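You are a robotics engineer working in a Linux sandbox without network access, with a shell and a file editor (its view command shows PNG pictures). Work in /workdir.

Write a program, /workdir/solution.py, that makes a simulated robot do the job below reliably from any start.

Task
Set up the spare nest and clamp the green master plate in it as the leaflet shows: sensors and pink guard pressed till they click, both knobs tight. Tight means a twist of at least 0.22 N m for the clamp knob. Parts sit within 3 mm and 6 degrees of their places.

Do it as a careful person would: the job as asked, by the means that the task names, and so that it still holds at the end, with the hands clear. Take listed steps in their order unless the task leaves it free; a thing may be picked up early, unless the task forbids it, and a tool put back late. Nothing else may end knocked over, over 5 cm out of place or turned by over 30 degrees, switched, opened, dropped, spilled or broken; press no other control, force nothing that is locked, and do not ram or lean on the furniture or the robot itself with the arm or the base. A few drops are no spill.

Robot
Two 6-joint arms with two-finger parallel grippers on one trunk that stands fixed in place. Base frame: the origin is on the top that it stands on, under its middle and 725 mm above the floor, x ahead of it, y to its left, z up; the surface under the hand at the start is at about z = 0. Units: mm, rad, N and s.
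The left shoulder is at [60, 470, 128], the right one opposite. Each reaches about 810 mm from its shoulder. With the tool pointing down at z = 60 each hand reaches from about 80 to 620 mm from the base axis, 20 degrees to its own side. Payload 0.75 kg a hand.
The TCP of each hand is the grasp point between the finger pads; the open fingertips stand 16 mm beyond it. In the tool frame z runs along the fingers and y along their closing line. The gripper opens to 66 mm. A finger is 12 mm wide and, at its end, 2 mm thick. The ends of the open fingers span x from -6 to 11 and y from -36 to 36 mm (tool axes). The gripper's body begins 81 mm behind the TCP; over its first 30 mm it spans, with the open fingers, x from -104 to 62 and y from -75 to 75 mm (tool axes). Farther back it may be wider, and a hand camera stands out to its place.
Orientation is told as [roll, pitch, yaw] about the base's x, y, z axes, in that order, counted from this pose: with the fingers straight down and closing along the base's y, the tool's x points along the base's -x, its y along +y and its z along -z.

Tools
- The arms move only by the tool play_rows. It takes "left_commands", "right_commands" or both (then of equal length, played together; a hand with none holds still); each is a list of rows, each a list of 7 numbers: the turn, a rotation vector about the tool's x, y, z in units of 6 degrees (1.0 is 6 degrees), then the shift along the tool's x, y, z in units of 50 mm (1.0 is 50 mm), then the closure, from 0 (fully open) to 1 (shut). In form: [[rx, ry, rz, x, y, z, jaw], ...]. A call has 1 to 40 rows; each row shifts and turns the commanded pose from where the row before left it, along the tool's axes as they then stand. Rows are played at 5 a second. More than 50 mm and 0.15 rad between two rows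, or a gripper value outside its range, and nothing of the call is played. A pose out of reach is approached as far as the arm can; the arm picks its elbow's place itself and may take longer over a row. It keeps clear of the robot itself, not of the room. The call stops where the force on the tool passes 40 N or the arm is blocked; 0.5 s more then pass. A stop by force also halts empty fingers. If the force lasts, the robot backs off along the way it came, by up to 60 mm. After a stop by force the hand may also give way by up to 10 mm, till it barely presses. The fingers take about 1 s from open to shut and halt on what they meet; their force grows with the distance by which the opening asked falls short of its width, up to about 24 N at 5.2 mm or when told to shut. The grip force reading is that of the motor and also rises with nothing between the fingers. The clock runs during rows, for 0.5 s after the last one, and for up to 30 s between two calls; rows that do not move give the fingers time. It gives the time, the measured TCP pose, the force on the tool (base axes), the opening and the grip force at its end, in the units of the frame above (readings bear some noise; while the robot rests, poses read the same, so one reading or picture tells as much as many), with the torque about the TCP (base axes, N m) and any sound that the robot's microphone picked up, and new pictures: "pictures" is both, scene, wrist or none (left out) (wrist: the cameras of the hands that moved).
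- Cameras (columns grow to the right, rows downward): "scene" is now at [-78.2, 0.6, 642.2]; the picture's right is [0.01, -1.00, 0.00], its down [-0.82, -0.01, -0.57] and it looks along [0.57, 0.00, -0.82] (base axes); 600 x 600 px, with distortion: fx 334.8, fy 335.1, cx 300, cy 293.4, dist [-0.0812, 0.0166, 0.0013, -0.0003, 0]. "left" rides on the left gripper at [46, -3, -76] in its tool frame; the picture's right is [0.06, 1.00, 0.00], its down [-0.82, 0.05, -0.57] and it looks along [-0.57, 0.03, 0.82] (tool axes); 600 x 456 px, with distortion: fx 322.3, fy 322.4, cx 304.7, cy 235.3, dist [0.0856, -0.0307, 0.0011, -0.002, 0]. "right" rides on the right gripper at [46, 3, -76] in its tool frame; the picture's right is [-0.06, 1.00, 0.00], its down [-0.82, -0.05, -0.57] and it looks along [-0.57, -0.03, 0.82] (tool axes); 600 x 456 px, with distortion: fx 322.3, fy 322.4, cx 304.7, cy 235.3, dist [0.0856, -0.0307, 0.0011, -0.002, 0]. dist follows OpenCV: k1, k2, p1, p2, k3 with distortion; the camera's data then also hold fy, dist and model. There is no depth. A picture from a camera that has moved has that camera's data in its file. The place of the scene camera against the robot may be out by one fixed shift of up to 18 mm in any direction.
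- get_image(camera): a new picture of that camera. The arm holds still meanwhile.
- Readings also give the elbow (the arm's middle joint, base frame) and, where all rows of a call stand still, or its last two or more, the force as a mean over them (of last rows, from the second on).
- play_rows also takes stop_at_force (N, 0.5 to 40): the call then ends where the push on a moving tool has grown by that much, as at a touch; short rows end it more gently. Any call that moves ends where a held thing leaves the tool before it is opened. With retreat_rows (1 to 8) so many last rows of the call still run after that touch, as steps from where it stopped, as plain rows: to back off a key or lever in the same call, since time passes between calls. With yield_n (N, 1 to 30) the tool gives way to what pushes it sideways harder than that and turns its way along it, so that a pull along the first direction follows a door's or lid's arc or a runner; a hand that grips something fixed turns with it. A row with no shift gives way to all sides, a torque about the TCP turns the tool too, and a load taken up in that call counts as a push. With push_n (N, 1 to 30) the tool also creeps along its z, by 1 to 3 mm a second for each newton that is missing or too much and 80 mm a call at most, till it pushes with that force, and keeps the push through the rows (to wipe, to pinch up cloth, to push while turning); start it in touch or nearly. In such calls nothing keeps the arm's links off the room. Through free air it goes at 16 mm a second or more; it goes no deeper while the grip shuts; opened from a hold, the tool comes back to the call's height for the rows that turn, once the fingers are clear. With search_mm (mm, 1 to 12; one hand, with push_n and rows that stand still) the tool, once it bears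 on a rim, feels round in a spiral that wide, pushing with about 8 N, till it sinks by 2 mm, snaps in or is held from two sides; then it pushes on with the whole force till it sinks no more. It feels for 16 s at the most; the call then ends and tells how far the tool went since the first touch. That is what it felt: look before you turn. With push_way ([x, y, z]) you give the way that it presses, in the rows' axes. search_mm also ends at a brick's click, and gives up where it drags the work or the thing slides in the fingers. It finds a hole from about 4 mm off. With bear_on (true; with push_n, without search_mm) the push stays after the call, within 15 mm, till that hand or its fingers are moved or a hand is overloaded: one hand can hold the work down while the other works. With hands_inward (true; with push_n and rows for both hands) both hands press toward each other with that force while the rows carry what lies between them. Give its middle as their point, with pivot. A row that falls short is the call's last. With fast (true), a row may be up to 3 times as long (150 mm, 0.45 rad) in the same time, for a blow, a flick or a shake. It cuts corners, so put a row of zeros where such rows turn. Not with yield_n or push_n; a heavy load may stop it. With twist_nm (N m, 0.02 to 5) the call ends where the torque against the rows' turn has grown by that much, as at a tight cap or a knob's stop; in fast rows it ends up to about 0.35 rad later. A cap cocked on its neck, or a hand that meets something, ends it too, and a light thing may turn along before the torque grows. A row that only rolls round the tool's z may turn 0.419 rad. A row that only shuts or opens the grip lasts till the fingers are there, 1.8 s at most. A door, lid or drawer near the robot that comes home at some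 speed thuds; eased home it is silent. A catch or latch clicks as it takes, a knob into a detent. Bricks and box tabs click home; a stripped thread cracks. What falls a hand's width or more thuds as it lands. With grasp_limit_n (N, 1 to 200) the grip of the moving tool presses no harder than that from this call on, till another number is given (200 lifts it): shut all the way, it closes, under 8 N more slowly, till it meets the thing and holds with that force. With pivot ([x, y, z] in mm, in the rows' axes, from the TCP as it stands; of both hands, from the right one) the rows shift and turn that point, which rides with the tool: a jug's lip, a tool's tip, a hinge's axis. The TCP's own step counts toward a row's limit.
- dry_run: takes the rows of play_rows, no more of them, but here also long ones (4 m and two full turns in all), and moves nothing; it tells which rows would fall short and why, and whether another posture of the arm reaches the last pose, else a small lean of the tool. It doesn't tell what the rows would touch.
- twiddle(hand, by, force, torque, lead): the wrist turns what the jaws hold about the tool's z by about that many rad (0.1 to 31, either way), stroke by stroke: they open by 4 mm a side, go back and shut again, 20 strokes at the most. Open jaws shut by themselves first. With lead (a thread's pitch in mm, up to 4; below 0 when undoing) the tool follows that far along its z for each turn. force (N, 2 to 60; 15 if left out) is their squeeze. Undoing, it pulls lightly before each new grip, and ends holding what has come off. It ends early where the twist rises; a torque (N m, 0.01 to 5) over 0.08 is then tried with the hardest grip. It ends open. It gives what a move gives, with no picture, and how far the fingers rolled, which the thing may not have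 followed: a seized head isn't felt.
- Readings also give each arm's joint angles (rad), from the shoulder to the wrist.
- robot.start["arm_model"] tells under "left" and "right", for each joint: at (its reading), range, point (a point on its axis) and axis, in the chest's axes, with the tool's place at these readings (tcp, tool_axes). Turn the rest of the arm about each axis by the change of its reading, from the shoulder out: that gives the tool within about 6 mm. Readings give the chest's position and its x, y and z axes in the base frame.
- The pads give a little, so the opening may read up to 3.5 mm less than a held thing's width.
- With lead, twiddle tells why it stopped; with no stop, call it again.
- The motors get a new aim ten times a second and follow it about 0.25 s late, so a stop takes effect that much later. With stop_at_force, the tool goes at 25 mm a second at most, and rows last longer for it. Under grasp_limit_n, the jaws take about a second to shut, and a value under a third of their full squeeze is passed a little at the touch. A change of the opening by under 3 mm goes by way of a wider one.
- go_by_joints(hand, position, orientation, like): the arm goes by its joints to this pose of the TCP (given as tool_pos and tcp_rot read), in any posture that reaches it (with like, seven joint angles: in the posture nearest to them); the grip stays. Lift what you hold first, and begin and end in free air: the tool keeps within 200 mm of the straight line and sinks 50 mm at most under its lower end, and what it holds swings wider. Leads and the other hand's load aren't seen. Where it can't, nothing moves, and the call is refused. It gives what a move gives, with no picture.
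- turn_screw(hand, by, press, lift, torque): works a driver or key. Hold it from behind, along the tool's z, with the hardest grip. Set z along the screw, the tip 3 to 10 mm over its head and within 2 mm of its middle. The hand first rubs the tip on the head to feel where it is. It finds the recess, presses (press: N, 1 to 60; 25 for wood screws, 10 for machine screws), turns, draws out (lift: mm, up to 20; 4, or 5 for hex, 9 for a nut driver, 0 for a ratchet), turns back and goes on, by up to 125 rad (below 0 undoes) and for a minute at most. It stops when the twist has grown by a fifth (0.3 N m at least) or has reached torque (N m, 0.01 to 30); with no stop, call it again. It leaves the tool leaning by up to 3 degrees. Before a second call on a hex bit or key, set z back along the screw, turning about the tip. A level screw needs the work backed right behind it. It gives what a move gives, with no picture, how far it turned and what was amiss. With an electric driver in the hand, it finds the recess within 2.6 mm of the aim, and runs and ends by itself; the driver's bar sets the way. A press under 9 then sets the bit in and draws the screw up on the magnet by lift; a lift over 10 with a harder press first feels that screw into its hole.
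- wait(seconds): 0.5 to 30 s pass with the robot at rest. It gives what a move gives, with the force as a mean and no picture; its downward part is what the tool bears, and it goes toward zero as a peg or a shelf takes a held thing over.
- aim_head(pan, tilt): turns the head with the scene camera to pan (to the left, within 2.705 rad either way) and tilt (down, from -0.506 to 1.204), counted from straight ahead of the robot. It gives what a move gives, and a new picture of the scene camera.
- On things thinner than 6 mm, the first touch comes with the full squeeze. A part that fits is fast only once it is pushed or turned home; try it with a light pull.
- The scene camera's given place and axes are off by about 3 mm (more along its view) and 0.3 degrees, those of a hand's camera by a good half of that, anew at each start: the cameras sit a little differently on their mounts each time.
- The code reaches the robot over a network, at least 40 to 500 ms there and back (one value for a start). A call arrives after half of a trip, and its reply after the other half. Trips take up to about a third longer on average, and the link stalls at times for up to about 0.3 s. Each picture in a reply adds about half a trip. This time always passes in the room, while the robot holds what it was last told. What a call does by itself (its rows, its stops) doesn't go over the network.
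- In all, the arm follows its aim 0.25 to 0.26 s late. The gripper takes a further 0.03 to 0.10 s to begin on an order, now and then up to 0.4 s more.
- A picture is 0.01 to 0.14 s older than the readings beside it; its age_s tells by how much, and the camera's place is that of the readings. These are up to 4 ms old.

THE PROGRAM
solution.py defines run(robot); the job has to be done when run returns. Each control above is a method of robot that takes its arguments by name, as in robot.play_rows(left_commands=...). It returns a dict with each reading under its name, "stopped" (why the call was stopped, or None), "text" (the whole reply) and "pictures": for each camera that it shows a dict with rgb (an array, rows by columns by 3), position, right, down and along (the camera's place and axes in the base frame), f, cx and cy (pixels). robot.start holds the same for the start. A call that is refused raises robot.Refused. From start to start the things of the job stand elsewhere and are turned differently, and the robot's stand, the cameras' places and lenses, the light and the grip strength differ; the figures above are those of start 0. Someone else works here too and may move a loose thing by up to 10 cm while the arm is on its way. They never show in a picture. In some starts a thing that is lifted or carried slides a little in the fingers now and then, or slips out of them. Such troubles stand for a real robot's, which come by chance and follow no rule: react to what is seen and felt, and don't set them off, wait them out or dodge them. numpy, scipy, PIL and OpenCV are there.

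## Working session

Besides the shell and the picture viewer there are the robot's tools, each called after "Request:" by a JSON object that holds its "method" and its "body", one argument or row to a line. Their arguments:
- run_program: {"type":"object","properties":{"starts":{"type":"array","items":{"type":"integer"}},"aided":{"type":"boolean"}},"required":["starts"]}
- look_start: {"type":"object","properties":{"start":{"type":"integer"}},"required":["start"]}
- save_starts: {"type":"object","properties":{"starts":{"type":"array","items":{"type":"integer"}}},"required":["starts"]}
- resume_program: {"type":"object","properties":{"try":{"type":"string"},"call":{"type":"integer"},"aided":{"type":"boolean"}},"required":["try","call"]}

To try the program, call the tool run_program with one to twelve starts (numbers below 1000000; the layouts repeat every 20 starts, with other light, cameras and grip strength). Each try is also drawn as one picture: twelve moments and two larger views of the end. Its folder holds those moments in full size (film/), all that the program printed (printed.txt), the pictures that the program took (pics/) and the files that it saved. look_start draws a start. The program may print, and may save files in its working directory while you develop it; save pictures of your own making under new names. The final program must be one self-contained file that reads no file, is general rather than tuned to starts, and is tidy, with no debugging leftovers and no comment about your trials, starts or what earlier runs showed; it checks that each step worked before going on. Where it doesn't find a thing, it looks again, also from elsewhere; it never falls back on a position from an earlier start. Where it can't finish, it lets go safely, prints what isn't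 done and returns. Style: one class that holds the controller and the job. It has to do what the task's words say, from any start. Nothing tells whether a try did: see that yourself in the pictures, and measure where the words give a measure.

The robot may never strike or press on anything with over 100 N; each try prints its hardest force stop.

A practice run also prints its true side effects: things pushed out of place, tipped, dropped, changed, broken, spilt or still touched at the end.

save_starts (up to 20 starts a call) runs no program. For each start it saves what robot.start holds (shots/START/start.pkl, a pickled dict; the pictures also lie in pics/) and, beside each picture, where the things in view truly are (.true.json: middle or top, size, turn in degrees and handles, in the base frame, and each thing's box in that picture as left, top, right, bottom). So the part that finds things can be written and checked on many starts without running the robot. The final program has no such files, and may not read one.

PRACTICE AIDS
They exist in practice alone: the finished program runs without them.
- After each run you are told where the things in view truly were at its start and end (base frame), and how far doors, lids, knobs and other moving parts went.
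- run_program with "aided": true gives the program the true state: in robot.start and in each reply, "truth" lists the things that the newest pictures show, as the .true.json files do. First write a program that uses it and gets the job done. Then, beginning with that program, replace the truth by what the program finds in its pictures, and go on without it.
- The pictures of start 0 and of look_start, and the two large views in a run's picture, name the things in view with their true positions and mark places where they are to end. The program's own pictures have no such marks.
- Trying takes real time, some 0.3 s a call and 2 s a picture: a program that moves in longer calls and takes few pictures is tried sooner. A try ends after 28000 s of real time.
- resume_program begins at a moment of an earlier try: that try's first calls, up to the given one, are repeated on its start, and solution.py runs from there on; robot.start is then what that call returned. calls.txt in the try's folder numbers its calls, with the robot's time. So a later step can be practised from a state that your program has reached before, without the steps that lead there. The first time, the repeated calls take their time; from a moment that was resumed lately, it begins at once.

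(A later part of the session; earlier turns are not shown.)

```bash
cd /workdir; wc -l src/*.py dev/*.py exp/e11.py; cat src/a_math.py src/b_shapes.py
```

```text
  135 src/a_math.py
  176 src/b_shapes.py
  177 src/c_vision.py
   84 src/d_gripper.py
   72 src/e_kinds.py
   12 src/l_const.py
  288 src/m_job.py
  205 src/n_handle.py
   66 dev/aid.py
   11 dev/dry.py
    4 dev/pics.py
   23 dev/rec.py
   12 dev/tl.py
   74 dev/util.py
   50 exp/e11.py
 1389 total
"""Sets up the spare nest and clamps the master plate in it, in the order of the leaflet.

Units are mm, rad, N and s. Poses are 4 x 4 matrices. The work frame is the robot's base frame
as the scene camera sees it, with the bench at z = 0. Both arms are calibrated on the nest's own
markings, and every part is measured with the hand cameras before and after it is moved.
"""
from types import SimpleNamespace

import cv2
import numpy as np
from scipy.optimize import least_squares
from scipy.spatial.transform import Rotation

# ---------------------------------------------------------------------------- poses

UP = np.array([0.0, 0.0, 1.0])


def shift(x=0.0, y=0.0, z=0.0):
    pose = np.eye(4)
    pose[:3, 3] = x, y, z
    return pose


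def turn(x=0.0, y=0.0, z=0.0):
    """The pose that turns by this rotation vector."""
    pose = np.eye(4)
    pose[:3, :3] = cv2.Rodrigues(np.array([x, y, z], float))[0]
    return pose


def inverse(pose):
    back = np.eye(4)
    back[:3, :3] = pose[:3, :3].T
    back[:3, 3] = -pose[:3, 3] @ pose[:3, :3]
    return back


def carry(pose, points):
    return np.asarray(points, float) @ pose[:3, :3].T + pose[:3, 3]


def rotation_vector(matrix):
    return Rotation.from_matrix(matrix[:3, :3]).as_rotvec()


def nudged(pose, step):
    """The pose shifted by step[:3] and turned about its own origin by step[3:], in outer axes."""
    moved = turn(*step[3:]) @ pose
    moved[:3, 3] = pose[:3, 3] + step[:3]
    return moved


def difference(pose, origin):
    """The step that nudges origin to pose."""
    return np.r_[pose[:3, 3] - origin[:3, 3], rotation_vector(pose[:3, :3] @ origin[:3, :3].T)]


def unit(vector):
    return vector / (np.linalg.norm(vector, axis=-1, keepdims=True) + 1e-12)


def heading(pose):
    return np.arctan2(pose[1, 0], pose[0, 0])


# ---------------------------------------------------------------------------- arms

HANDS = ("right", "left")
OTHER = {"right": "left", "left": "right"}
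TOOL_DOWN = np.diag([-1.0, 1.0, -1.0, 1.0])
UPPER_ARM, FOREARM, HAND_LENGTH = np.array([59.5, 0.0, 300.0]), 300.0, 199.7
JOINT_LOW = np.array([-2.9, -1.6, 0.45, -2.9, 0.2, -2.9])
JOINT_HIGH = np.array([2.9, 1.15, 2.95, 2.9, 2.12, 2.9])
SMALLEST_MOVE = np.array([0.3, 3.0, 1.5, 0.5, 0.5, 0.5]) / 1000
FULL_OPENING = 66.0


def arm_frames(shoulder, q):
    """The frames of the upper arm, the forearm and the tool."""
    upper = shift(*shoulder) @ turn(z=q[0]) @ turn(y=q[1])
    fore = upper @ shift(*UPPER_ARM) @ turn(y=q[2])
    tool = fore @ shift(z=FOREARM) @ turn(z=q[3]) @ turn(y=q[4]) @ turn(z=q[5]) @ shift(z=HAND_LENGTH)
    return upper, fore, tool


def joints_for(shoulder, tool):
    """The joint angles (elbow up) for one or many tool poses; stretched where out of reach."""
    x, y, z = np.moveaxis(tool[..., :3, 3] - HAND_LENGTH * tool[..., :3, 2] - shoulder, -1, 0)
    upper, crook = np.linalg.norm(UPPER_ARM), np.arctan2(UPPER_ARM[0], UPPER_ARM[2])
    bend = np.arccos(np.clip((x * x + y * y + z * z - upper ** 2 - FOREARM ** 2) / (2 * upper * FOREARM), -1, 1))
    waist = np.arctan2(y, x)
    pitch = np.arctan2(np.hypot(x, y), z) + bend - np.arctan2(FOREARM * np.sin(bend), upper + FOREARM * np.cos(bend))
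    across = np.stack([-np.sin(waist), np.cos(waist), 0 * waist], -1)
    along = np.stack([np.cos(waist) * np.sin(pitch), np.sin(waist) * np.sin(pitch), np.cos(pitch)], -1)
    rest = np.stack([np.cross(across, along), across, along], -2) @ tool[..., :3, :3]
    return np.stack([waist, pitch - bend - crook, bend + crook, np.arctan2(rest[..., 1, 2], rest[..., 0, 2]),
                     np.arccos(np.clip(rest[..., 2, 2], -1, 1)), np.arctan2(rest[..., 2, 1], -rest[..., 2, 0])], -1)


def weight_torques(q):
    """Roughly what the arm's own weight asks of each joint, in N m."""
    hand = 0.8 * (np.sin(q[1] + q[2]) * np.cos(q[4]) + np.cos(q[1] + q[2]) * np.sin(q[4]) * np.cos(q[3]))
    elbow = 4.0 * np.sin(q[1] + q[2]) + hand
    return np.array([0, 7.1 * np.sin(q[1] + 0.196) + elbow, elbow, 0, hand, 0])


def dead_band(q):
    """By how much the command must lead each joint to move it backwards and forwards."""
    load = weight_torques(q)
    backwards = np.array([-2, -12 - 4.2 * load[1], -15, -3.5, -4 - 6 * load[4], -2.5])
    forwards = np.array([2, 3 - 0.75 * load[1], 3, 3.5, 4 - 6 * load[4], 2.5])
    return backwards / 1000, forwards / 1000


# An arm's errors: joint zeros, bending under load, the shoulder's place, the camera's seat.
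ERROR_SPREAD = np.r_[[0.03, 0.02, 0.02, 0.05, 0.05, 0.05], [0.001, 0.002, 0.005],
                     [12, 12, 8], [0.1, 0.1, 0.1], [0.003, 0.003, 0.003]]


def joint_errors(errors, q):
    return errors[:6] + np.array([0, errors[6], errors[7], 0, errors[8], 0]) * (weight_torques(q) - [0, 7, 4, 0, 0, 0])


def true_tool(shoulder, errors, q):
    return arm_frames(shoulder + errors[9:12], q + joint_errors(errors, q))[2]


def tool_reading(reply, hand):
    pose = np.eye(4)
    pose[:3, :3] = Rotation.from_euler("xyz", reply[hand + "_tcp_rot"]).as_matrix()
    pose[:3, 3] = reply[hand + "_tool_pos"]
    return pose @ TOOL_DOWN


# ---------------------------------------------------------------------------- shapes
#
# A solid is a row (round, x, y, foot, top, a, b): an upright cone with the radii a and b at its
# foot and top, or a box with the half sides a and b. A crease is a sample of a visible edge:
# its point, its tangent, the normals of its two faces and the change of tone outward across it
# (zero where that depends on the light).

BRIGHTER, DARKER, LESS_RED, ANY_TONE = (1, 0, 0), (-1, 0, 0), (0, -1, 0), (0, 0, 0)


def creases(points, tangents, one_face, other_face, tone=ANY_TONE):
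    return np.stack(np.broadcast_arrays(points, tangents, one_face, other_face, np.array(tone, float)), 1)


def spokes(count):
    angles = (np.arange(count) + 0.5) * 2 * np.pi / count
    return np.c_[np.cos(angles), np.sin(angles), np.zeros(count)]


def ring(x, y, z, radius, tone=ANY_TONE, face=UP):
    """A circle on a level face."""
    out = spokes(int(12 + 1.5 * radius))
    return creases([x, y, z] + radius * out, np.cross(UP, out), face, face, tone)


def line(start, end, one_face=UP, other_face=UP, tone=ANY_TONE, spacing=3.5):
    start, end = np.array(start, float), np.array(end, float)
    count = int(np.clip(np.linalg.norm(end - start) / spacing, 2, 24))
    shares = (np.arange(count)[:, None] + 1) / (count + 1)
    return creases(start + shares * (end - start), unit(end - start), one_face, other_face, tone)


def corners(x, y, z, a, b):
    return np.array([[x - a, y - b, z], [x + a, y - b, z], [x + a, y + b, z], [x - a, y + b, z]], float)


def polygon(points, tone):
    """An anticlockwise outline on a top face."""
    return np.concatenate([line(a, b, tone=tone) for a, b in zip(points, np.roll(points, -1, 0))])


def hull_points(solid):
    is_round, x, y, foot, top, a, b = solid
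    if is_round:
        return np.r_[[x, y, foot] + a * spokes(16), [x, y, top] + b * spokes(16)]
    return np.r_[corners(x, y, foot, a, b), corners(x, y, top, a, b)]


def shape_of(solids=(), marks=(), colour=None):
    solids = np.array(solids, float).reshape(-1, 7)
    hull = np.concatenate([np.zeros((0, 3)), *map(hull_points, solids)])
    return SimpleNamespace(solids=solids, creases=np.concatenate([np.zeros((0, 5, 3)), *marks]), hull=hull,
                           bounds=(hull.min(0, initial=np.inf), hull.max(0, initial=-np.inf)),
                           colours=[colour] * len(solids))


def joined(*shapes):
    whole = shape_of(np.concatenate([shape.solids for shape in shapes]), [shape.creases for shape in shapes])
    whole.colours = [colour for shape in shapes for colour in shape.colours]
    return whole


def turned(profile, colour=None, x=0.0, y=0.0):
    """A turned body from its (radius, height) corners, foot first."""
    profile = np.array([(0, profile[0][1]), *profile, (0, profile[-1][1])], float)
    slopes = unit(np.diff(profile, axis=0))
    rims = []
    for (radius, z), below, above in zip(profile[1:-1], slopes, slopes[1:]):
        if below @ above < 0.85:
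            out = spokes(int(12 + 2 * radius))
            faces = [out * slope[1] - UP * slope[0] for slope in (below, above)]
            rims.append(creases([x, y, z] + radius * out, np.cross(UP, out), *faces))
    cones = [(1, x, y, z0, z1, r0, r1) for (r0, z0), (r1, z1) in zip(profile, profile[1:]) if z1 > z0]
    return shape_of(cones, rims, colour)


def box(length, width, height, colour=None, x=0.0, y=0.0, z=0.0):
    foot, edges = corners(x, y, z, length / 2, width / 2), []
    sides = np.array([[0, -1, 0], [1, 0, 0], [0, 1, 0], [-1, 0, 0]], float)
    for i, (a, b) in enumerate(zip(foot, np.roll(foot, -1, 0))):
        edges += [line(a, b, sides[i], -UP), line(a + height * UP, b + height * UP, sides[i], UP),
                  line(a, a + height * UP, sides[i], sides[i - 1])]
    return shape_of([(0, x, y, z, z + height, length / 2, width / 2)], edges, colour)


def bores(height, *holes):
    """The mouths of holes (x, radius) that go right through."""
    return shape_of(marks=[ring(x, 0, z, radius, face=face)
                           for x, radius in holes for z, face in ((height, UP), (0, -UP))])


def distance(shape, points):
    """How far points (in the shape's axes) lie outside the shape; negative inside."""
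    is_round, x, y, foot, top, a, b = shape.solids.T
    dx, dy, z = np.abs(points[..., :1] - x), np.abs(points[..., 1:2] - y), points[..., 2:]
    radius = a + (b - a) * np.clip((z - foot) / (top - foot), 0, 1)
    gaps = np.stack([np.where(is_round, np.hypot(dx, dy) - radius, dx - a),
                     np.where(is_round, -np.inf, dy - b), np.maximum(foot - z, z - top)])
    return (np.linalg.norm(np.maximum(gaps, 0), axis=0) + np.minimum(gaps.max(0), 0)).min(-1)


def surface_points(shape):
    sides = [side for eye in 1000 * spokes(3) for side in limbs(shape, eye)]
    return np.r_[shape.hull, np.concatenate([shape.creases, *sides])[::2, 0]]


def limbs(shape, eye):
    """The lines along which the round solids turn out of sight."""
    lines = []
    for _, x, y, foot, top, a, b in shape.solids[(shape.solids[:, 0] > 0) & (shape.solids[:, 4] > shape.solids[:, 3] + 4)]:
        grazing = (a + (b - a) * (eye[2] - foot) / (top - foot)) / (np.hypot(eye[0] - x, eye[1] - y) + 1e-9)
        if abs(grazing) < 0.95:
            for angle in np.arctan2(eye[1] - y, eye[0] - x) + np.arccos(grazing) * np.array([-1, 1]):
                out = np.array([np.cos(angle), np.sin(angle), 0])
                ends = [x, y, foot] + a * out, [x, y, top] + b * out
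                lines.append(line(*ends, unit(eye - ends[0]), unit(eye - ends[0]), spacing=2.5))
    return lines


# ---------------------------------------------------------------------------- the kit

NEST_TOP, NEST_FLOOR = 16.0, 5.0
SOCKETS = [(35.1, -45.0), (-50.0, -35.0)]
POCKETS = {"long block": (90.0, 54.8, 7.3, 36.3), "medium block": (7.0, 67.8, 9.3, 28.3),
           "short block": (-77.0, 77.7, 11.3, 20.3)}
PIN_HOLES = [(94.9, -95.6), (-116.0, -95.6), (-116.0, 21.3)]
POST_HOLES = [(127.5, 49.8), (127.5, -40.1)]
STUD_X, STUD_Y, DOWEL_Y, STUD_TOP = 10.0, 132.1, 157.1, 86.0
PLATE_SEAT, PLATE_TOP = (4.3, -0.2, 54.0), 4.8
SLOT_ANGLES = [-0.3, 29.5, -30.0, -44.2, -59.0, -89.7, -134.6, -150.0, 180.4, 149.0, 135.4, 119.4]


def nest_shape():
    marks = [polygon(corners(0, 0, NEST_TOP, 144.9, 175.0), DARKER),
             ring(-80, 143, NEST_TOP, 21.65, DARKER), ring(-80, 143, NEST_TOP, 24.0, BRIGHTER)]
    marks += [polygon(corners(x, y, NEST_TOP, a, b), BRIGHTER) for x, y, a, b in POCKETS.values()]
    marks += [ring(x, y, NEST_TOP, 10.4, LESS_RED) for x, y in SOCKETS]
    marks += [ring(x, y, NEST_TOP, 5.05, BRIGHTER) for x, y in PIN_HOLES]
    marks += [ring(x, y, NEST_TOP, 3.9, BRIGHTER) for x, y in POST_HOLES]
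    marks += [ring(x, y, NEST_TOP, radius, tone) for x, y, _ in corners(0.3, 0, 0, 127.3, 158.2)
              for radius, tone in ((2.3, BRIGHTER), (5.7, DARKER))]
    studs = [turned([(3.7, NEST_TOP), (3.7, STUD_TOP - 0.8), (3.0, STUD_TOP)], "grey", STUD_X, side * STUD_Y)
             for side in (-1, 1)]
    dowels = [shape_of([(1, STUD_X, side * DOWEL_Y, NEST_TOP, 72.5, 3.0, 3.0)], colour="grey") for side in (-1, 1)]
    return joined(shape_of([(0, 0, 0, 0, NEST_TOP, 145, 175)], marks, "grey"), *studs, *dowels)


def plate_shape():
    """The master plate, with its origin under the boss."""
    rim = [(113.7, -111.2), (113.7, 111.5), (-209.3, 111.5), (-209.3, 76.3), (-132.1, 76.3), (-132.1, -111.2)]
    marks = [polygon(np.array([(x, y, PLATE_TOP + 1.1) for x, y in rim]), ANY_TONE), ring(-81.2, 0.8, PLATE_TOP + 1, 7.4, DARKER)]
    marks += [ring(x - PLATE_SEAT[0], y - PLATE_SEAT[1], PLATE_TOP, 5.1) for x, y in PIN_HOLES]
    marks += [ring(x, y, PLATE_TOP, 2.8, BRIGHTER) for x, y in ((36.6, 72.3), (18.0, 72.5), (37.8, 41.1), (18.2, 40.8))]
    marks += [polygon(carry(turn(z=np.radians(angle)), corners(48.5, 0, PLATE_TOP, 11, 0.9)), BRIGHTER)[np.r_[:6, 8:14]]
              for angle in SLOT_ANGLES]
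    sheet = shape_of([(0, -9.2, 0.15, 0, PLATE_TOP, 122.9, 111.35), (0, -170.7, 93.9, 0, PLATE_TOP, 38.6, 17.6)], marks, "green")
    return joined(sheet, turned([(7.3, PLATE_TOP), (4.3, PLATE_TOP + 2.6), (3.7, PLATE_TOP + 10.4)], "green"))


NEST = nest_shape()
SHAPES = {
    "sensor": joined(turned([(4.5, 0), (5, 1), (5, 11), (8.85, 11), (8.85, 15.8)], "grey"), turned([(8.85, 15.8), (8.85, 44.6)], "orange")),
    "long block": box(72, 14, 50, "grey"),
    "medium block": box(56, 18, 50, "grey"),
    "short block": box(40, 22, 50, "grey"),
    "pin": turned([(4.7, 0), (4.7, 11), (13.5, 11), (13.5, 13.5), (7.25, 13.5), (7.25, 49), (4.2, 49), (4.2, 54.3), (1.5, 58.4)], "grey"),
    "post": turned([(2.8, 0), (3.7, 1.75), (3.7, 11), (8, 11), (8, 56.2), (2.95, 71)], "grey"),
    "pillar": joined(box(53, 24, 43, "black"), bores(43, (-12.5, 4.5), (12.5, 4.5))),
    "plate": plate_shape(),
    "finger": joined(box(71, 22, 10, "red"), bores(10, (0, 4.5), (25, 3.5))),
    "collar": joined(turned([(11, 0), (11, 9)], "brass"), bores(9, (0, 4.4))),
    "knob": turned([(8.6, 0), (8.6, 13.1), (16.7, 13.1), (16.7, 25.1), (13.15, 27.9)], "black"),
    "guard": turned([(12, 0), (12, 19), (10.5, 20.5)], "pink"),
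}
```

```bash
cd /workdir; cat src/c_vision.py src/d_gripper.py src/e_kinds.py src/l_const.py
```

```text
# ---------------------------------------------------------------------------- cameras

TONE_AXES = np.array([[1 / 3, 0.45, -0.25], [1 / 3, 0.0, 0.5], [1 / 3, -0.45, -0.25]], np.float32)


def camera_pose(picture):
    pose = shift(*picture["position"])
    pose[:3, :3] = Rotation.from_matrix(np.array([picture[axis] for axis in ("right", "down", "along")]).T).as_matrix()
    return pose


def view_of(picture, pose):
    """A picture as brightness, redness and greenness, with its camera and a mask of usable pixels."""
    rgb = np.asarray(picture["rgb"], np.float32)
    free = np.zeros(rgb.shape[:2], np.float32)
    free[2:-2, 2:-2] = 1
    return SimpleNamespace(rgb=rgb, tones=rgb @ TONE_AXES, free=free, pose=pose, lens=np.array(picture["dist"], float),
                           focal=np.array([picture["f"], picture["fy"]]), centre=np.array([picture["cx"], picture["cy"]]))


def seen_from(view, pose, **changes):
    return SimpleNamespace(**{**vars(view), "pose": pose, **changes})


def project(view, points):
    pose = view.pose.astype(points.dtype)
    seen = (points - pose[:3, 3]) @ pose[:3, :3]
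    depth = np.maximum(seen[..., 2], 1.0)
    x, y = np.clip(seen[..., 0] / depth, -5, 5), np.clip(seen[..., 1] / depth, -5, 5)
    spread = np.minimum(x * x + y * y, 2.0)
    (k1, k2, p1, p2, _), (fx, fy), (cx, cy) = view.lens.tolist(), view.focal.tolist(), view.centre.tolist()
    scale = 1 + spread * (k1 + k2 * spread) + 2 * (p1 * y + p2 * x)
    return np.stack([(x * scale + p2 * spread) * fx + cx, (y * scale + p1 * spread) * fy + cy], -1)


def rays(view, pixels):
    matrix = np.r_[np.c_[np.diag(view.focal), view.centre], [[0, 0, 1]]]
    flat = cv2.undistortPoints(np.array(pixels, float).reshape(-1, 1, 2), matrix, view.lens)[:, 0]
    return np.c_[flat, np.ones(len(flat))] @ view.pose[:3, :3].T


def at_height(view, pixels, z):
    ways = rays(view, pixels)
    return view.pose[:3, 3] + ways * ((z - view.pose[2, 3]) / np.minimum(ways[:, 2], -1e-3))[:, None]


def sample(image, pixels):
    flat = pixels.reshape(-1, 2).astype(np.float32)
    padded = np.resize(flat, (len(flat) // 1000 + 1, 1000, 2))
    values = cv2.remap(image, padded, None, cv2.INTER_LINEAR, borderMode=cv2.BORDER_REPLICATE)
    return values.reshape(-1, *image.shape[2:])[:len(flat)].reshape(*pixels.shape[:-1], *image.shape[2:])


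def paint_hull(image, pixels, value):
    cv2.fillConvexPoly(image, cv2.convexHull(np.round(pixels * 8).astype(np.int32)), value, shift=3)


def pixels_and_normals(view, points, tangents):
    pixels = project(view, points)
    along = unit(project(view, points + 0.2 * tangents) - pixels)
    return pixels, np.stack([-along[..., 1], along[..., 0]], -1)


# ---------------------------------------------------------------------------- fitting shapes to edges


def outline(view, shape, pose, others=()):
    """The creases of the shape that the view should show, past itself and the other things."""
    eye = carry(inverse(pose), view.pose[:3, 3])
    edges = np.concatenate([shape.creases, *limbs(shape, eye)])
    ways = unit(eye - edges[:, 0])
    shown = np.maximum((edges[:, 2] * ways).sum(1), (edges[:, 3] * ways).sum(1)) > 0.05
    shown &= sample(view.free, project(view, carry(pose, edges[:, 0]))) > 0.99
    edges, ways = edges[shown], ways[shown]
    sight = edges[:, None, 0] + ways[:, None] * np.geomspace(1, 90, 22)[:, None]
    shown = distance(shape, sight).min(1) > -0.2 if len(shape.solids) else np.ones(len(edges), bool)
    for other in others:
        shown &= distance(other.shape, carry(inverse(other.pose) @ pose, sight[:, 4:])).min(1) > 1.0
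    return edges[shown]


def tone_step(change, tones):
    """The size of a change of tone, counted along the expected one where that is known."""
    return np.where(tones.any(-1), (change * tones).sum(-1), np.linalg.norm(change, axis=-1))


def best_poses(view, edges, poses, blur, count=1):
    """Of many candidate poses, those whose outline lies best on the picture's edges."""
    tones = cv2.GaussianBlur(view.tones, (0, 0), blur)
    edges = edges[::len(edges) // 130 + 1].astype(np.float32)
    scores = []
    for batch in np.array_split(poses.astype(np.float32), len(poses) // 300 + 1):
        points, tangents = (edges[:, i] @ batch[:, :3, :3].transpose(0, 2, 1) for i in (0, 1))
        pixels, normals = pixels_and_normals(view, points + batch[:, None, :3, 3], tangents)
        outer, inner = sample(tones, pixels + blur * normals), sample(tones, pixels - blur * normals)
        steps = tone_step(outer - inner, edges[:, 4]) / (np.maximum(outer[..., 0], inner[..., 0]) + 20)
        scores.append((np.tanh(steps / 0.12) * sample(view.free, pixels)).sum(1))
    return poses[np.argsort(-np.concatenate(scores))[:count]]


def match_edges(view, edges, pose, reach):
    """For each crease, the nearest strong edge across it: its pixel, normal and whether there is one."""
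    pixels, normals = pixels_and_normals(view, carry(pose, edges[:, 0]), edges[:, 1] @ pose[:3, :3].T)
    offsets = np.arange(-reach - 1, reach + 1.01, 0.5)
    across = pixels[:, None] + normals[:, None] * offsets[:, None]
    aside = 0.7 * normals[:, None, ::-1] * [1, -1]
    profile = (sample(view.tones, across + aside) + sample(view.tones, across - aside)) / 2
    steps = tone_step(profile[:, 2:] - profile[:, :-2], edges[:, None, 4]) / (profile[..., :1].mean(1) + 20)
    peaks = (steps[:, 1:-1] >= steps[:, :-2]) & (steps[:, 1:-1] > steps[:, 2:])
    merit = peaks * np.sqrt(np.maximum(steps[:, 1:-1], 0)) * np.exp(-0.5 * (offsets[2:-2] / reach) ** 2)
    best, rows = merit.argmax(1), np.arange(len(edges))
    before, peak, after = (steps[rows, best + i] for i in range(3))
    offset = offsets[best + 2] + 0.25 * np.clip((before - after) / np.minimum(before - 2 * peak + after, -1e-6), -1, 1)
    found = peaks[rows, best] & (peak > 0.025) & (sample(view.free, across[:, [0, -1]]).min(1) > 0.99)
    return pixels + normals * offset[:, None], normals, found


def fit_shape(views, shape, expected, spread, pivot, others=(), start=None, reaches=(5, 3, 2, 1.5)):
    """Moves the shape onto the edges in the views, held to the expected pose by the given spread.

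    Gives the pose, the share and number of creases that lie on an edge, and the covariance of
    the step about the pivot (a point in outer axes).
    """
    spread = np.asarray(spread, float)
    origin = shift(*pivot)
    local = inverse(origin) @ expected
    step = np.zeros(6) if start is None else difference(start @ inverse(local), origin)
    pose = nudged(origin, step) @ local
    probes = np.diag([0.1] * 3 + [0.001] * 3)
    for reach in reaches:
        matches = []
        for view in views:
            edges = outline(view, shape, pose, others)
            matches.append((view, edges[:, 0], *match_edges(view, edges, pose, reach)))
        found = np.concatenate([match[4] for match in matches])

        def misses(trial):
            trial_pose = nudged(origin, trial) @ local
            return np.concatenate([((project(view, carry(trial_pose, points)) - pixels) * normals).sum(1)
                                   for view, points, pixels, normals, _ in matches])

        miss = misses(step)
        slopes = np.array([(misses(step + probe) - miss) / probe.max() for probe in probes]).T
        for width in reach * np.array([0.7, 0.5, 0.35, 0.3]):
            weighted = slopes.T * found / (1 + (miss / width) ** 2) ** 2
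            information = weighted @ slopes + np.diag(spread ** -2)
            change = -np.linalg.solve(information, weighted @ miss + step / spread ** 2)
            step, miss = step + change, miss + slopes @ change
        pose = nudged(origin, step) @ local
    on_edge = int((found & (np.abs(miss) < 0.8)).sum())
    return SimpleNamespace(pose=pose, share=on_edge / max(len(found), 1), count=on_edge, step=step,
                           covariance=np.linalg.inv(information))


def best_fit(views, shape, expected, spread, pivot, others, ranges, reaches=(4, 3, 2, 1.5), count=3):
    """Fits from the expected pose and from the best of a grid of steps; a far fit must be clearly better."""
    edges = outline(views[0], shape, expected, others)
    if len(edges) < 10:
        return SimpleNamespace(pose=expected, share=0.0, count=0, step=np.zeros(6))
    starts = best_poses(views[0], edges, poses_around(expected, pivot, *ranges), 1.5, count)
    fits = [fit_shape(views, shape, expected, spread, pivot, others, start, reaches) for start in (expected, *starts)]
    return max(fits, key=lambda fit: fit.count * fit.share * (1.15 if fit is fits[0] else 1))


def poses_around(pose, pivot, *ranges):
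    """The pose nudged about the pivot by every combination of the six ranges of steps."""
    steps = np.stack(np.meshgrid(*ranges), -1).reshape(-1, 6)
    moves = np.tile(np.eye(4), (len(steps), 1, 1))
    moves[:, :3, :3] = Rotation.from_rotvec(steps[:, 3:]).as_matrix()
    moves[:, :3, 3] = pivot + steps[:, :3]
    return moves @ shift(*-pivot) @ pose


def span(limit, spacing):
    return np.arange(-round(limit / spacing), round(limit / spacing) + 1) * spacing


# ---------------------------------------------------------------------------- the gripper

# Cross-sections (z, x from, x to, y from, y to) in tool axes; a finger's y counts from its pad.
FINGER_SECTIONS = [(17, -2.5, 8, 0, 2), (-8, -7, 13, 0, 12), (-32, -11, 18, 0, 22)]
KNUCKLE_SECTIONS = [(-42, -26, 26, 3, 30), (-66, -26, 26, 3, 60)]
BODY_SECTIONS = [[(-42, -26, 26, 22, 55), (-66, -26, 26, 22, 75)], [(-42, -26, 26, -55, -22), (-66, -26, 26, -75, -22)],
                 [(-66, -25, 25, -75, 75), (-95, -25, 25, -75, 75)],
                 [(-68, 25, 62, -15, 15), (-100, 25, 62, -15, 15)], [(-88, -104, -25, -28, 28), (-135, -104, -25, -28, 28)],
                 [(-95, -40, 40, -35, 35), (-240, -40, 40, -35, 35)]]
FINGER_RIM = np.array([(-9.28, 0.2, -25), (-2.16, 0.2, 17.03), (7.98, 0.2, 17.03), (7.98, 1.44, 17.03), (14.5, 14.92, -15)])


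def skin(near, far, spacing):
    """Points on the surface between two cross-sections."""
    def filled(low, high):
        return np.linspace(low, high, int(np.max(np.abs(np.subtract(high, low))) / spacing) + 2)

    points = []
    for layer, (z, x0, x1, y0, y1) in enumerate(filled(near, far)):
        grid = np.stack(np.meshgrid(filled(x0, x1), filled(y0, y1), [z]), -1)[:, :, 0]
        points += [grid.reshape(-1, 3)] if layer == 0 else [grid[0], grid[-1], grid[1:-1, 0], grid[1:-1, -1]]
    return np.concatenate(points)


FINGER_POINTS = np.concatenate([skin(near, far, spacing) for near, far, spacing in zip(FINGER_SECTIONS, FINGER_SECTIONS[1:], (9, 13))])
BODY_POINTS = np.concatenate([skin(near, far, spacing) for (near, far), spacing in zip(BODY_SECTIONS, (25, 25, 30, 20, 25, 50))])


def both_fingers(points, opening):
    outward = points + [0, opening / 2, 0]
    return outward, outward * [1, -1, 1]


def finger_points(opening):
    return np.concatenate(both_fingers(FINGER_POINTS, opening))


def fingertips_shape(opening):
    """The edges of the fingers that the hand's own camera sees against the room."""
    one, other = both_fingers(FINGER_RIM, opening)
    ends = [(0, 1), (1, 2), (3, 4)]
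    sides = [(one[b], one[a]) for a, b in ends] + [(other[a], other[b]) for a, b in ends]
    return shape_of(marks=[line(*side, -UP, -UP, BRIGHTER, spacing=1.5) for side in sides])


def mask_fingers(view, tool, opening):
    blocked = np.zeros(view.free.shape, np.uint8)
    for points in (np.r_[FINGER_POINTS, [(-12, 0, -55), (20, 30, -45)]], skin(*KNUCKLE_SECTIONS, 12)):
        for side in both_fingers(points, opening):
            paint_hull(blocked, project(view, carry(tool, side)), 1)
    view.free[cv2.dilate(blocked, np.ones((5, 5), np.uint8)) > 0] = 0


def reaching(shoulder, point, lean=0.0, roll=0.0):
    """The tool at the point, pointing down and leaning away from the shoulder."""
    bearing = np.arctan2(point[1] - shoulder[1], point[0] - shoulder[0])
    return shift(*point) @ turn(z=bearing) @ turn(y=-lean) @ TOOL_DOWN @ turn(z=roll)


# ---------------------------------------------------------------------------- the room as a relief

RELIEF_CORNER, RELIEF_CELL, RELIEF_CELLS = np.array([-250.0, -850.0]), 2.0, np.array([600, 850])


def relief_of(things):
    """Maps of the things' heights, widened by 2, 10 and 22 mm."""
    heights = np.zeros(RELIEF_CELLS[::-1], np.float32)
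    hulls = [carry(thing.pose, hull_points(solid)) for thing in things for solid in thing.shape.solids]
    for hull in sorted(hulls, key=lambda points: points[:, 2].max()):
        paint_hull(heights, (hull[:, :2] - RELIEF_CORNER) / RELIEF_CELL, hull[:, 2].max())
    close, near, wide = (cv2.dilate(heights, cv2.getStructuringElement(cv2.MORPH_ELLIPSE, (size, size))) for size in (3, 11, 23))
    return SimpleNamespace(close=close, near=near, wide=wide)


def headroom(heights, poses, points):
    """For each pose, how far the points that ride with it stay above the map."""
    least = [np.zeros(0)]
    for first in range(0, len(poses), 500):
        placed = poses[first:first + 500, :3].astype(np.float32) @ np.c_[points, np.ones(len(points))].T.astype(np.float32)
        columns, rows = ((placed[:, axis] - float(RELIEF_CORNER[axis])) / RELIEF_CELL for axis in (0, 1))
        least.append((placed[:, 2] - cv2.remap(heights, columns, rows, cv2.INTER_NEAREST)).min(1))
    return np.concatenate(least)


# ---------------------------------------------------------------------------- kinds of parts

ACROSS, BACKWARDS, ALONG, ENDWISE = np.eye(4), turn(z=np.pi), turn(z=np.pi / 2), turn(x=np.pi / 2)
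UPRIGHT, FLAT, ON_END, UPSIDE_DOWN = np.eye(4), turn(x=np.pi / 2), turn(y=np.pi / 2), turn(y=np.pi)


def grasps_of(shape, grips, pad):
    """The tool's poses in the part's axes, pitched all round each closing axis."""
    grasps = []
    for height, closing, width, depths in grips:
        for rank, depth in enumerate(depths):
            for pitch in np.radians(np.arange(-180, 180, 5)):
                tool = shift(z=height) @ closing @ turn(y=pitch) @ TOOL_DOWN @ shift(x=-pad, z=-depth)
                if distance(shape, carry(tool, finger_points(width + 2))).min() > 0:
                    grasps.append(SimpleNamespace(tool=tool, width=width, cost=0.4 * rank + width / 100))
    return grasps


def kind_of(name, grips, rests, mouth, flips=False, spins=24, pad=2.5, seat_lean=1.1):
    """A kind of part.

    A grip is (height on the part's axis, closing axis, width, depths toward the fingertips), a rest
    is (attitude, cost of setting it down so), and the mouth is how far above its seat it first meets it.
    """
    shape = SHAPES[name]
    middle = shift(z=shape.bounds[1][2] / 2)
    overturns = (np.eye(4), middle @ turn(x=np.pi) @ inverse(middle)) if flips else (np.eye(4),)
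    symmetries = np.array([turn(z=2 * np.pi * spin / spins) @ overturn for overturn in overturns for spin in range(spins)])
    centred = [(attitude @ inverse(middle), cost) for attitude, cost in rests]
    rests = [(shift(z=-carry(pose, shape.hull)[:, 2].min()) @ pose, cost) for pose, cost in centred]
    return SimpleNamespace(name=name, shape=shape, grasps=grasps_of(shape, grips, pad), rests=rests, mouth=mouth, seat_lean=seat_lean,
                           spins=spins, is_round=spins > 2, middle=middle[:3, 3], symmetries=symmetries)


def block_kind(name, mouth, depth):
    length, width, height = np.subtract(*SHAPES[name].bounds[::-1])
    grips = [(height / 2, closing, size, (depth, 14)) for closing, size in ((ACROSS, width), (ALONG, length), (ENDWISE, height)) if size < 58]
    return kind_of(name, grips, [(UPRIGHT, 0), (FLAT, 1), (ON_END, 1.5)], mouth, flips=True, spins=2)


KINDS = {kind.name: kind for kind in (
    kind_of("sensor", [(32, ACROSS, 18, (2, 11))], [(UPRIGHT, 2), (ON_END, 1), (UPSIDE_DOWN, 0)], 11),
    block_kind("long block", 12, 9),
    block_kind("medium block", 12, 9),
    block_kind("short block", 12, 9),
    kind_of("pin", [(33, ACROSS, 15, (2, 11))], [(UPRIGHT, 3), (turn(y=np.radians(104)), 1)], 11),
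    kind_of("post", [(36, ACROSS, 16, (2, 11.5))], [(ON_END, 1)], 11),
    block_kind("pillar", 70, 6),
    kind_of("plate", [(PLATE_TOP + 6, closing, 8, (13,)) for closing in (ALONG, ALONG @ BACKWARDS)], [(UPRIGHT, 0)], 10,
            spins=1, seat_lean=0.05),
    kind_of("finger", [(5, closing @ spin, width, (12.5,)) for closing, width in ((ACROSS, 22), (ENDWISE, 10)) for spin in (ACROSS, BACKWARDS)],
            [(UPRIGHT, 0), (FLAT, 1), (ON_END, 1)], 27, flips=True, spins=1),
    kind_of("collar", [(4.5, ACROSS, 22, (13,))], [(UPRIGHT, 0), (ON_END, 3)], 17, flips=True),
    kind_of("knob", [(19, ACROSS, 34, (9, 12))], [(UPRIGHT, 0), (ON_END, 1), (UPSIDE_DOWN, 0)], 8, pad=0, seat_lean=0.02),
    kind_of("guard", [(11, ACROSS, 24, (9, 12))], [(UPRIGHT, 0), (ON_END, 1), (UPSIDE_DOWN, 0)], 8, seat_lean=0.5))}


def leaflet_steps():
    """The leaflet's steps in their order, each a list of kinds of parts with their seats in the nest's axes."""
    clamps = [shift(STUD_X, side * STUD_Y) @ turn(z=side * np.pi / 2) for side in (-1, 1)]
    return [[("sensor", shift(x, y, NEST_FLOOR)) for x, y in SOCKETS],
            [(name, shift(x, y, NEST_FLOOR - 1) @ ALONG) for name, (x, y, _, _) in POCKETS.items()],
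            [("pin", shift(x, y, NEST_FLOOR)) for x, y in PIN_HOLES],
            [("post", shift(x, y, NEST_FLOOR)) for x, y in POST_HOLES],
            [("pillar", clamp @ shift(x=12.5, z=NEST_TOP)) for clamp in clamps],
            [("plate", shift(*PLATE_SEAT))],
            [("finger", clamp @ shift(z=59)) for clamp in clamps],
            [("collar", clamp @ shift(z=69)) for clamp in clamps],
            [("knob", clamp @ shift(z=78)) for clamp in clamps],
            [("guard", shift(*PLATE_SEAT) @ shift(z=PLATE_TOP + 2))]]


# ---------------------------------------------------------------------------- the job

# Views of the nest: how far short of its middle and aside of it, height, lean and roll.
CALIBRATION_VIEWS = [(150, 0, 220, 0.05, 0.0), (70, 0, 165, 0.3, 0.0), (130, 70, 150, 0.0, 0.9),
                     (130, -70, 150, 0.0, -0.9), (40, 0, 160, 0.25, 2.3), (160, 0, 135, -0.15, 0.0)]
APPROACH = 50.0
FINGER_PLAY = 12.0
STIR_DEPTH = 4.5
PADS = np.array([2.5, 0.0, 11.0])
REGRASP_COST = 2.5
```

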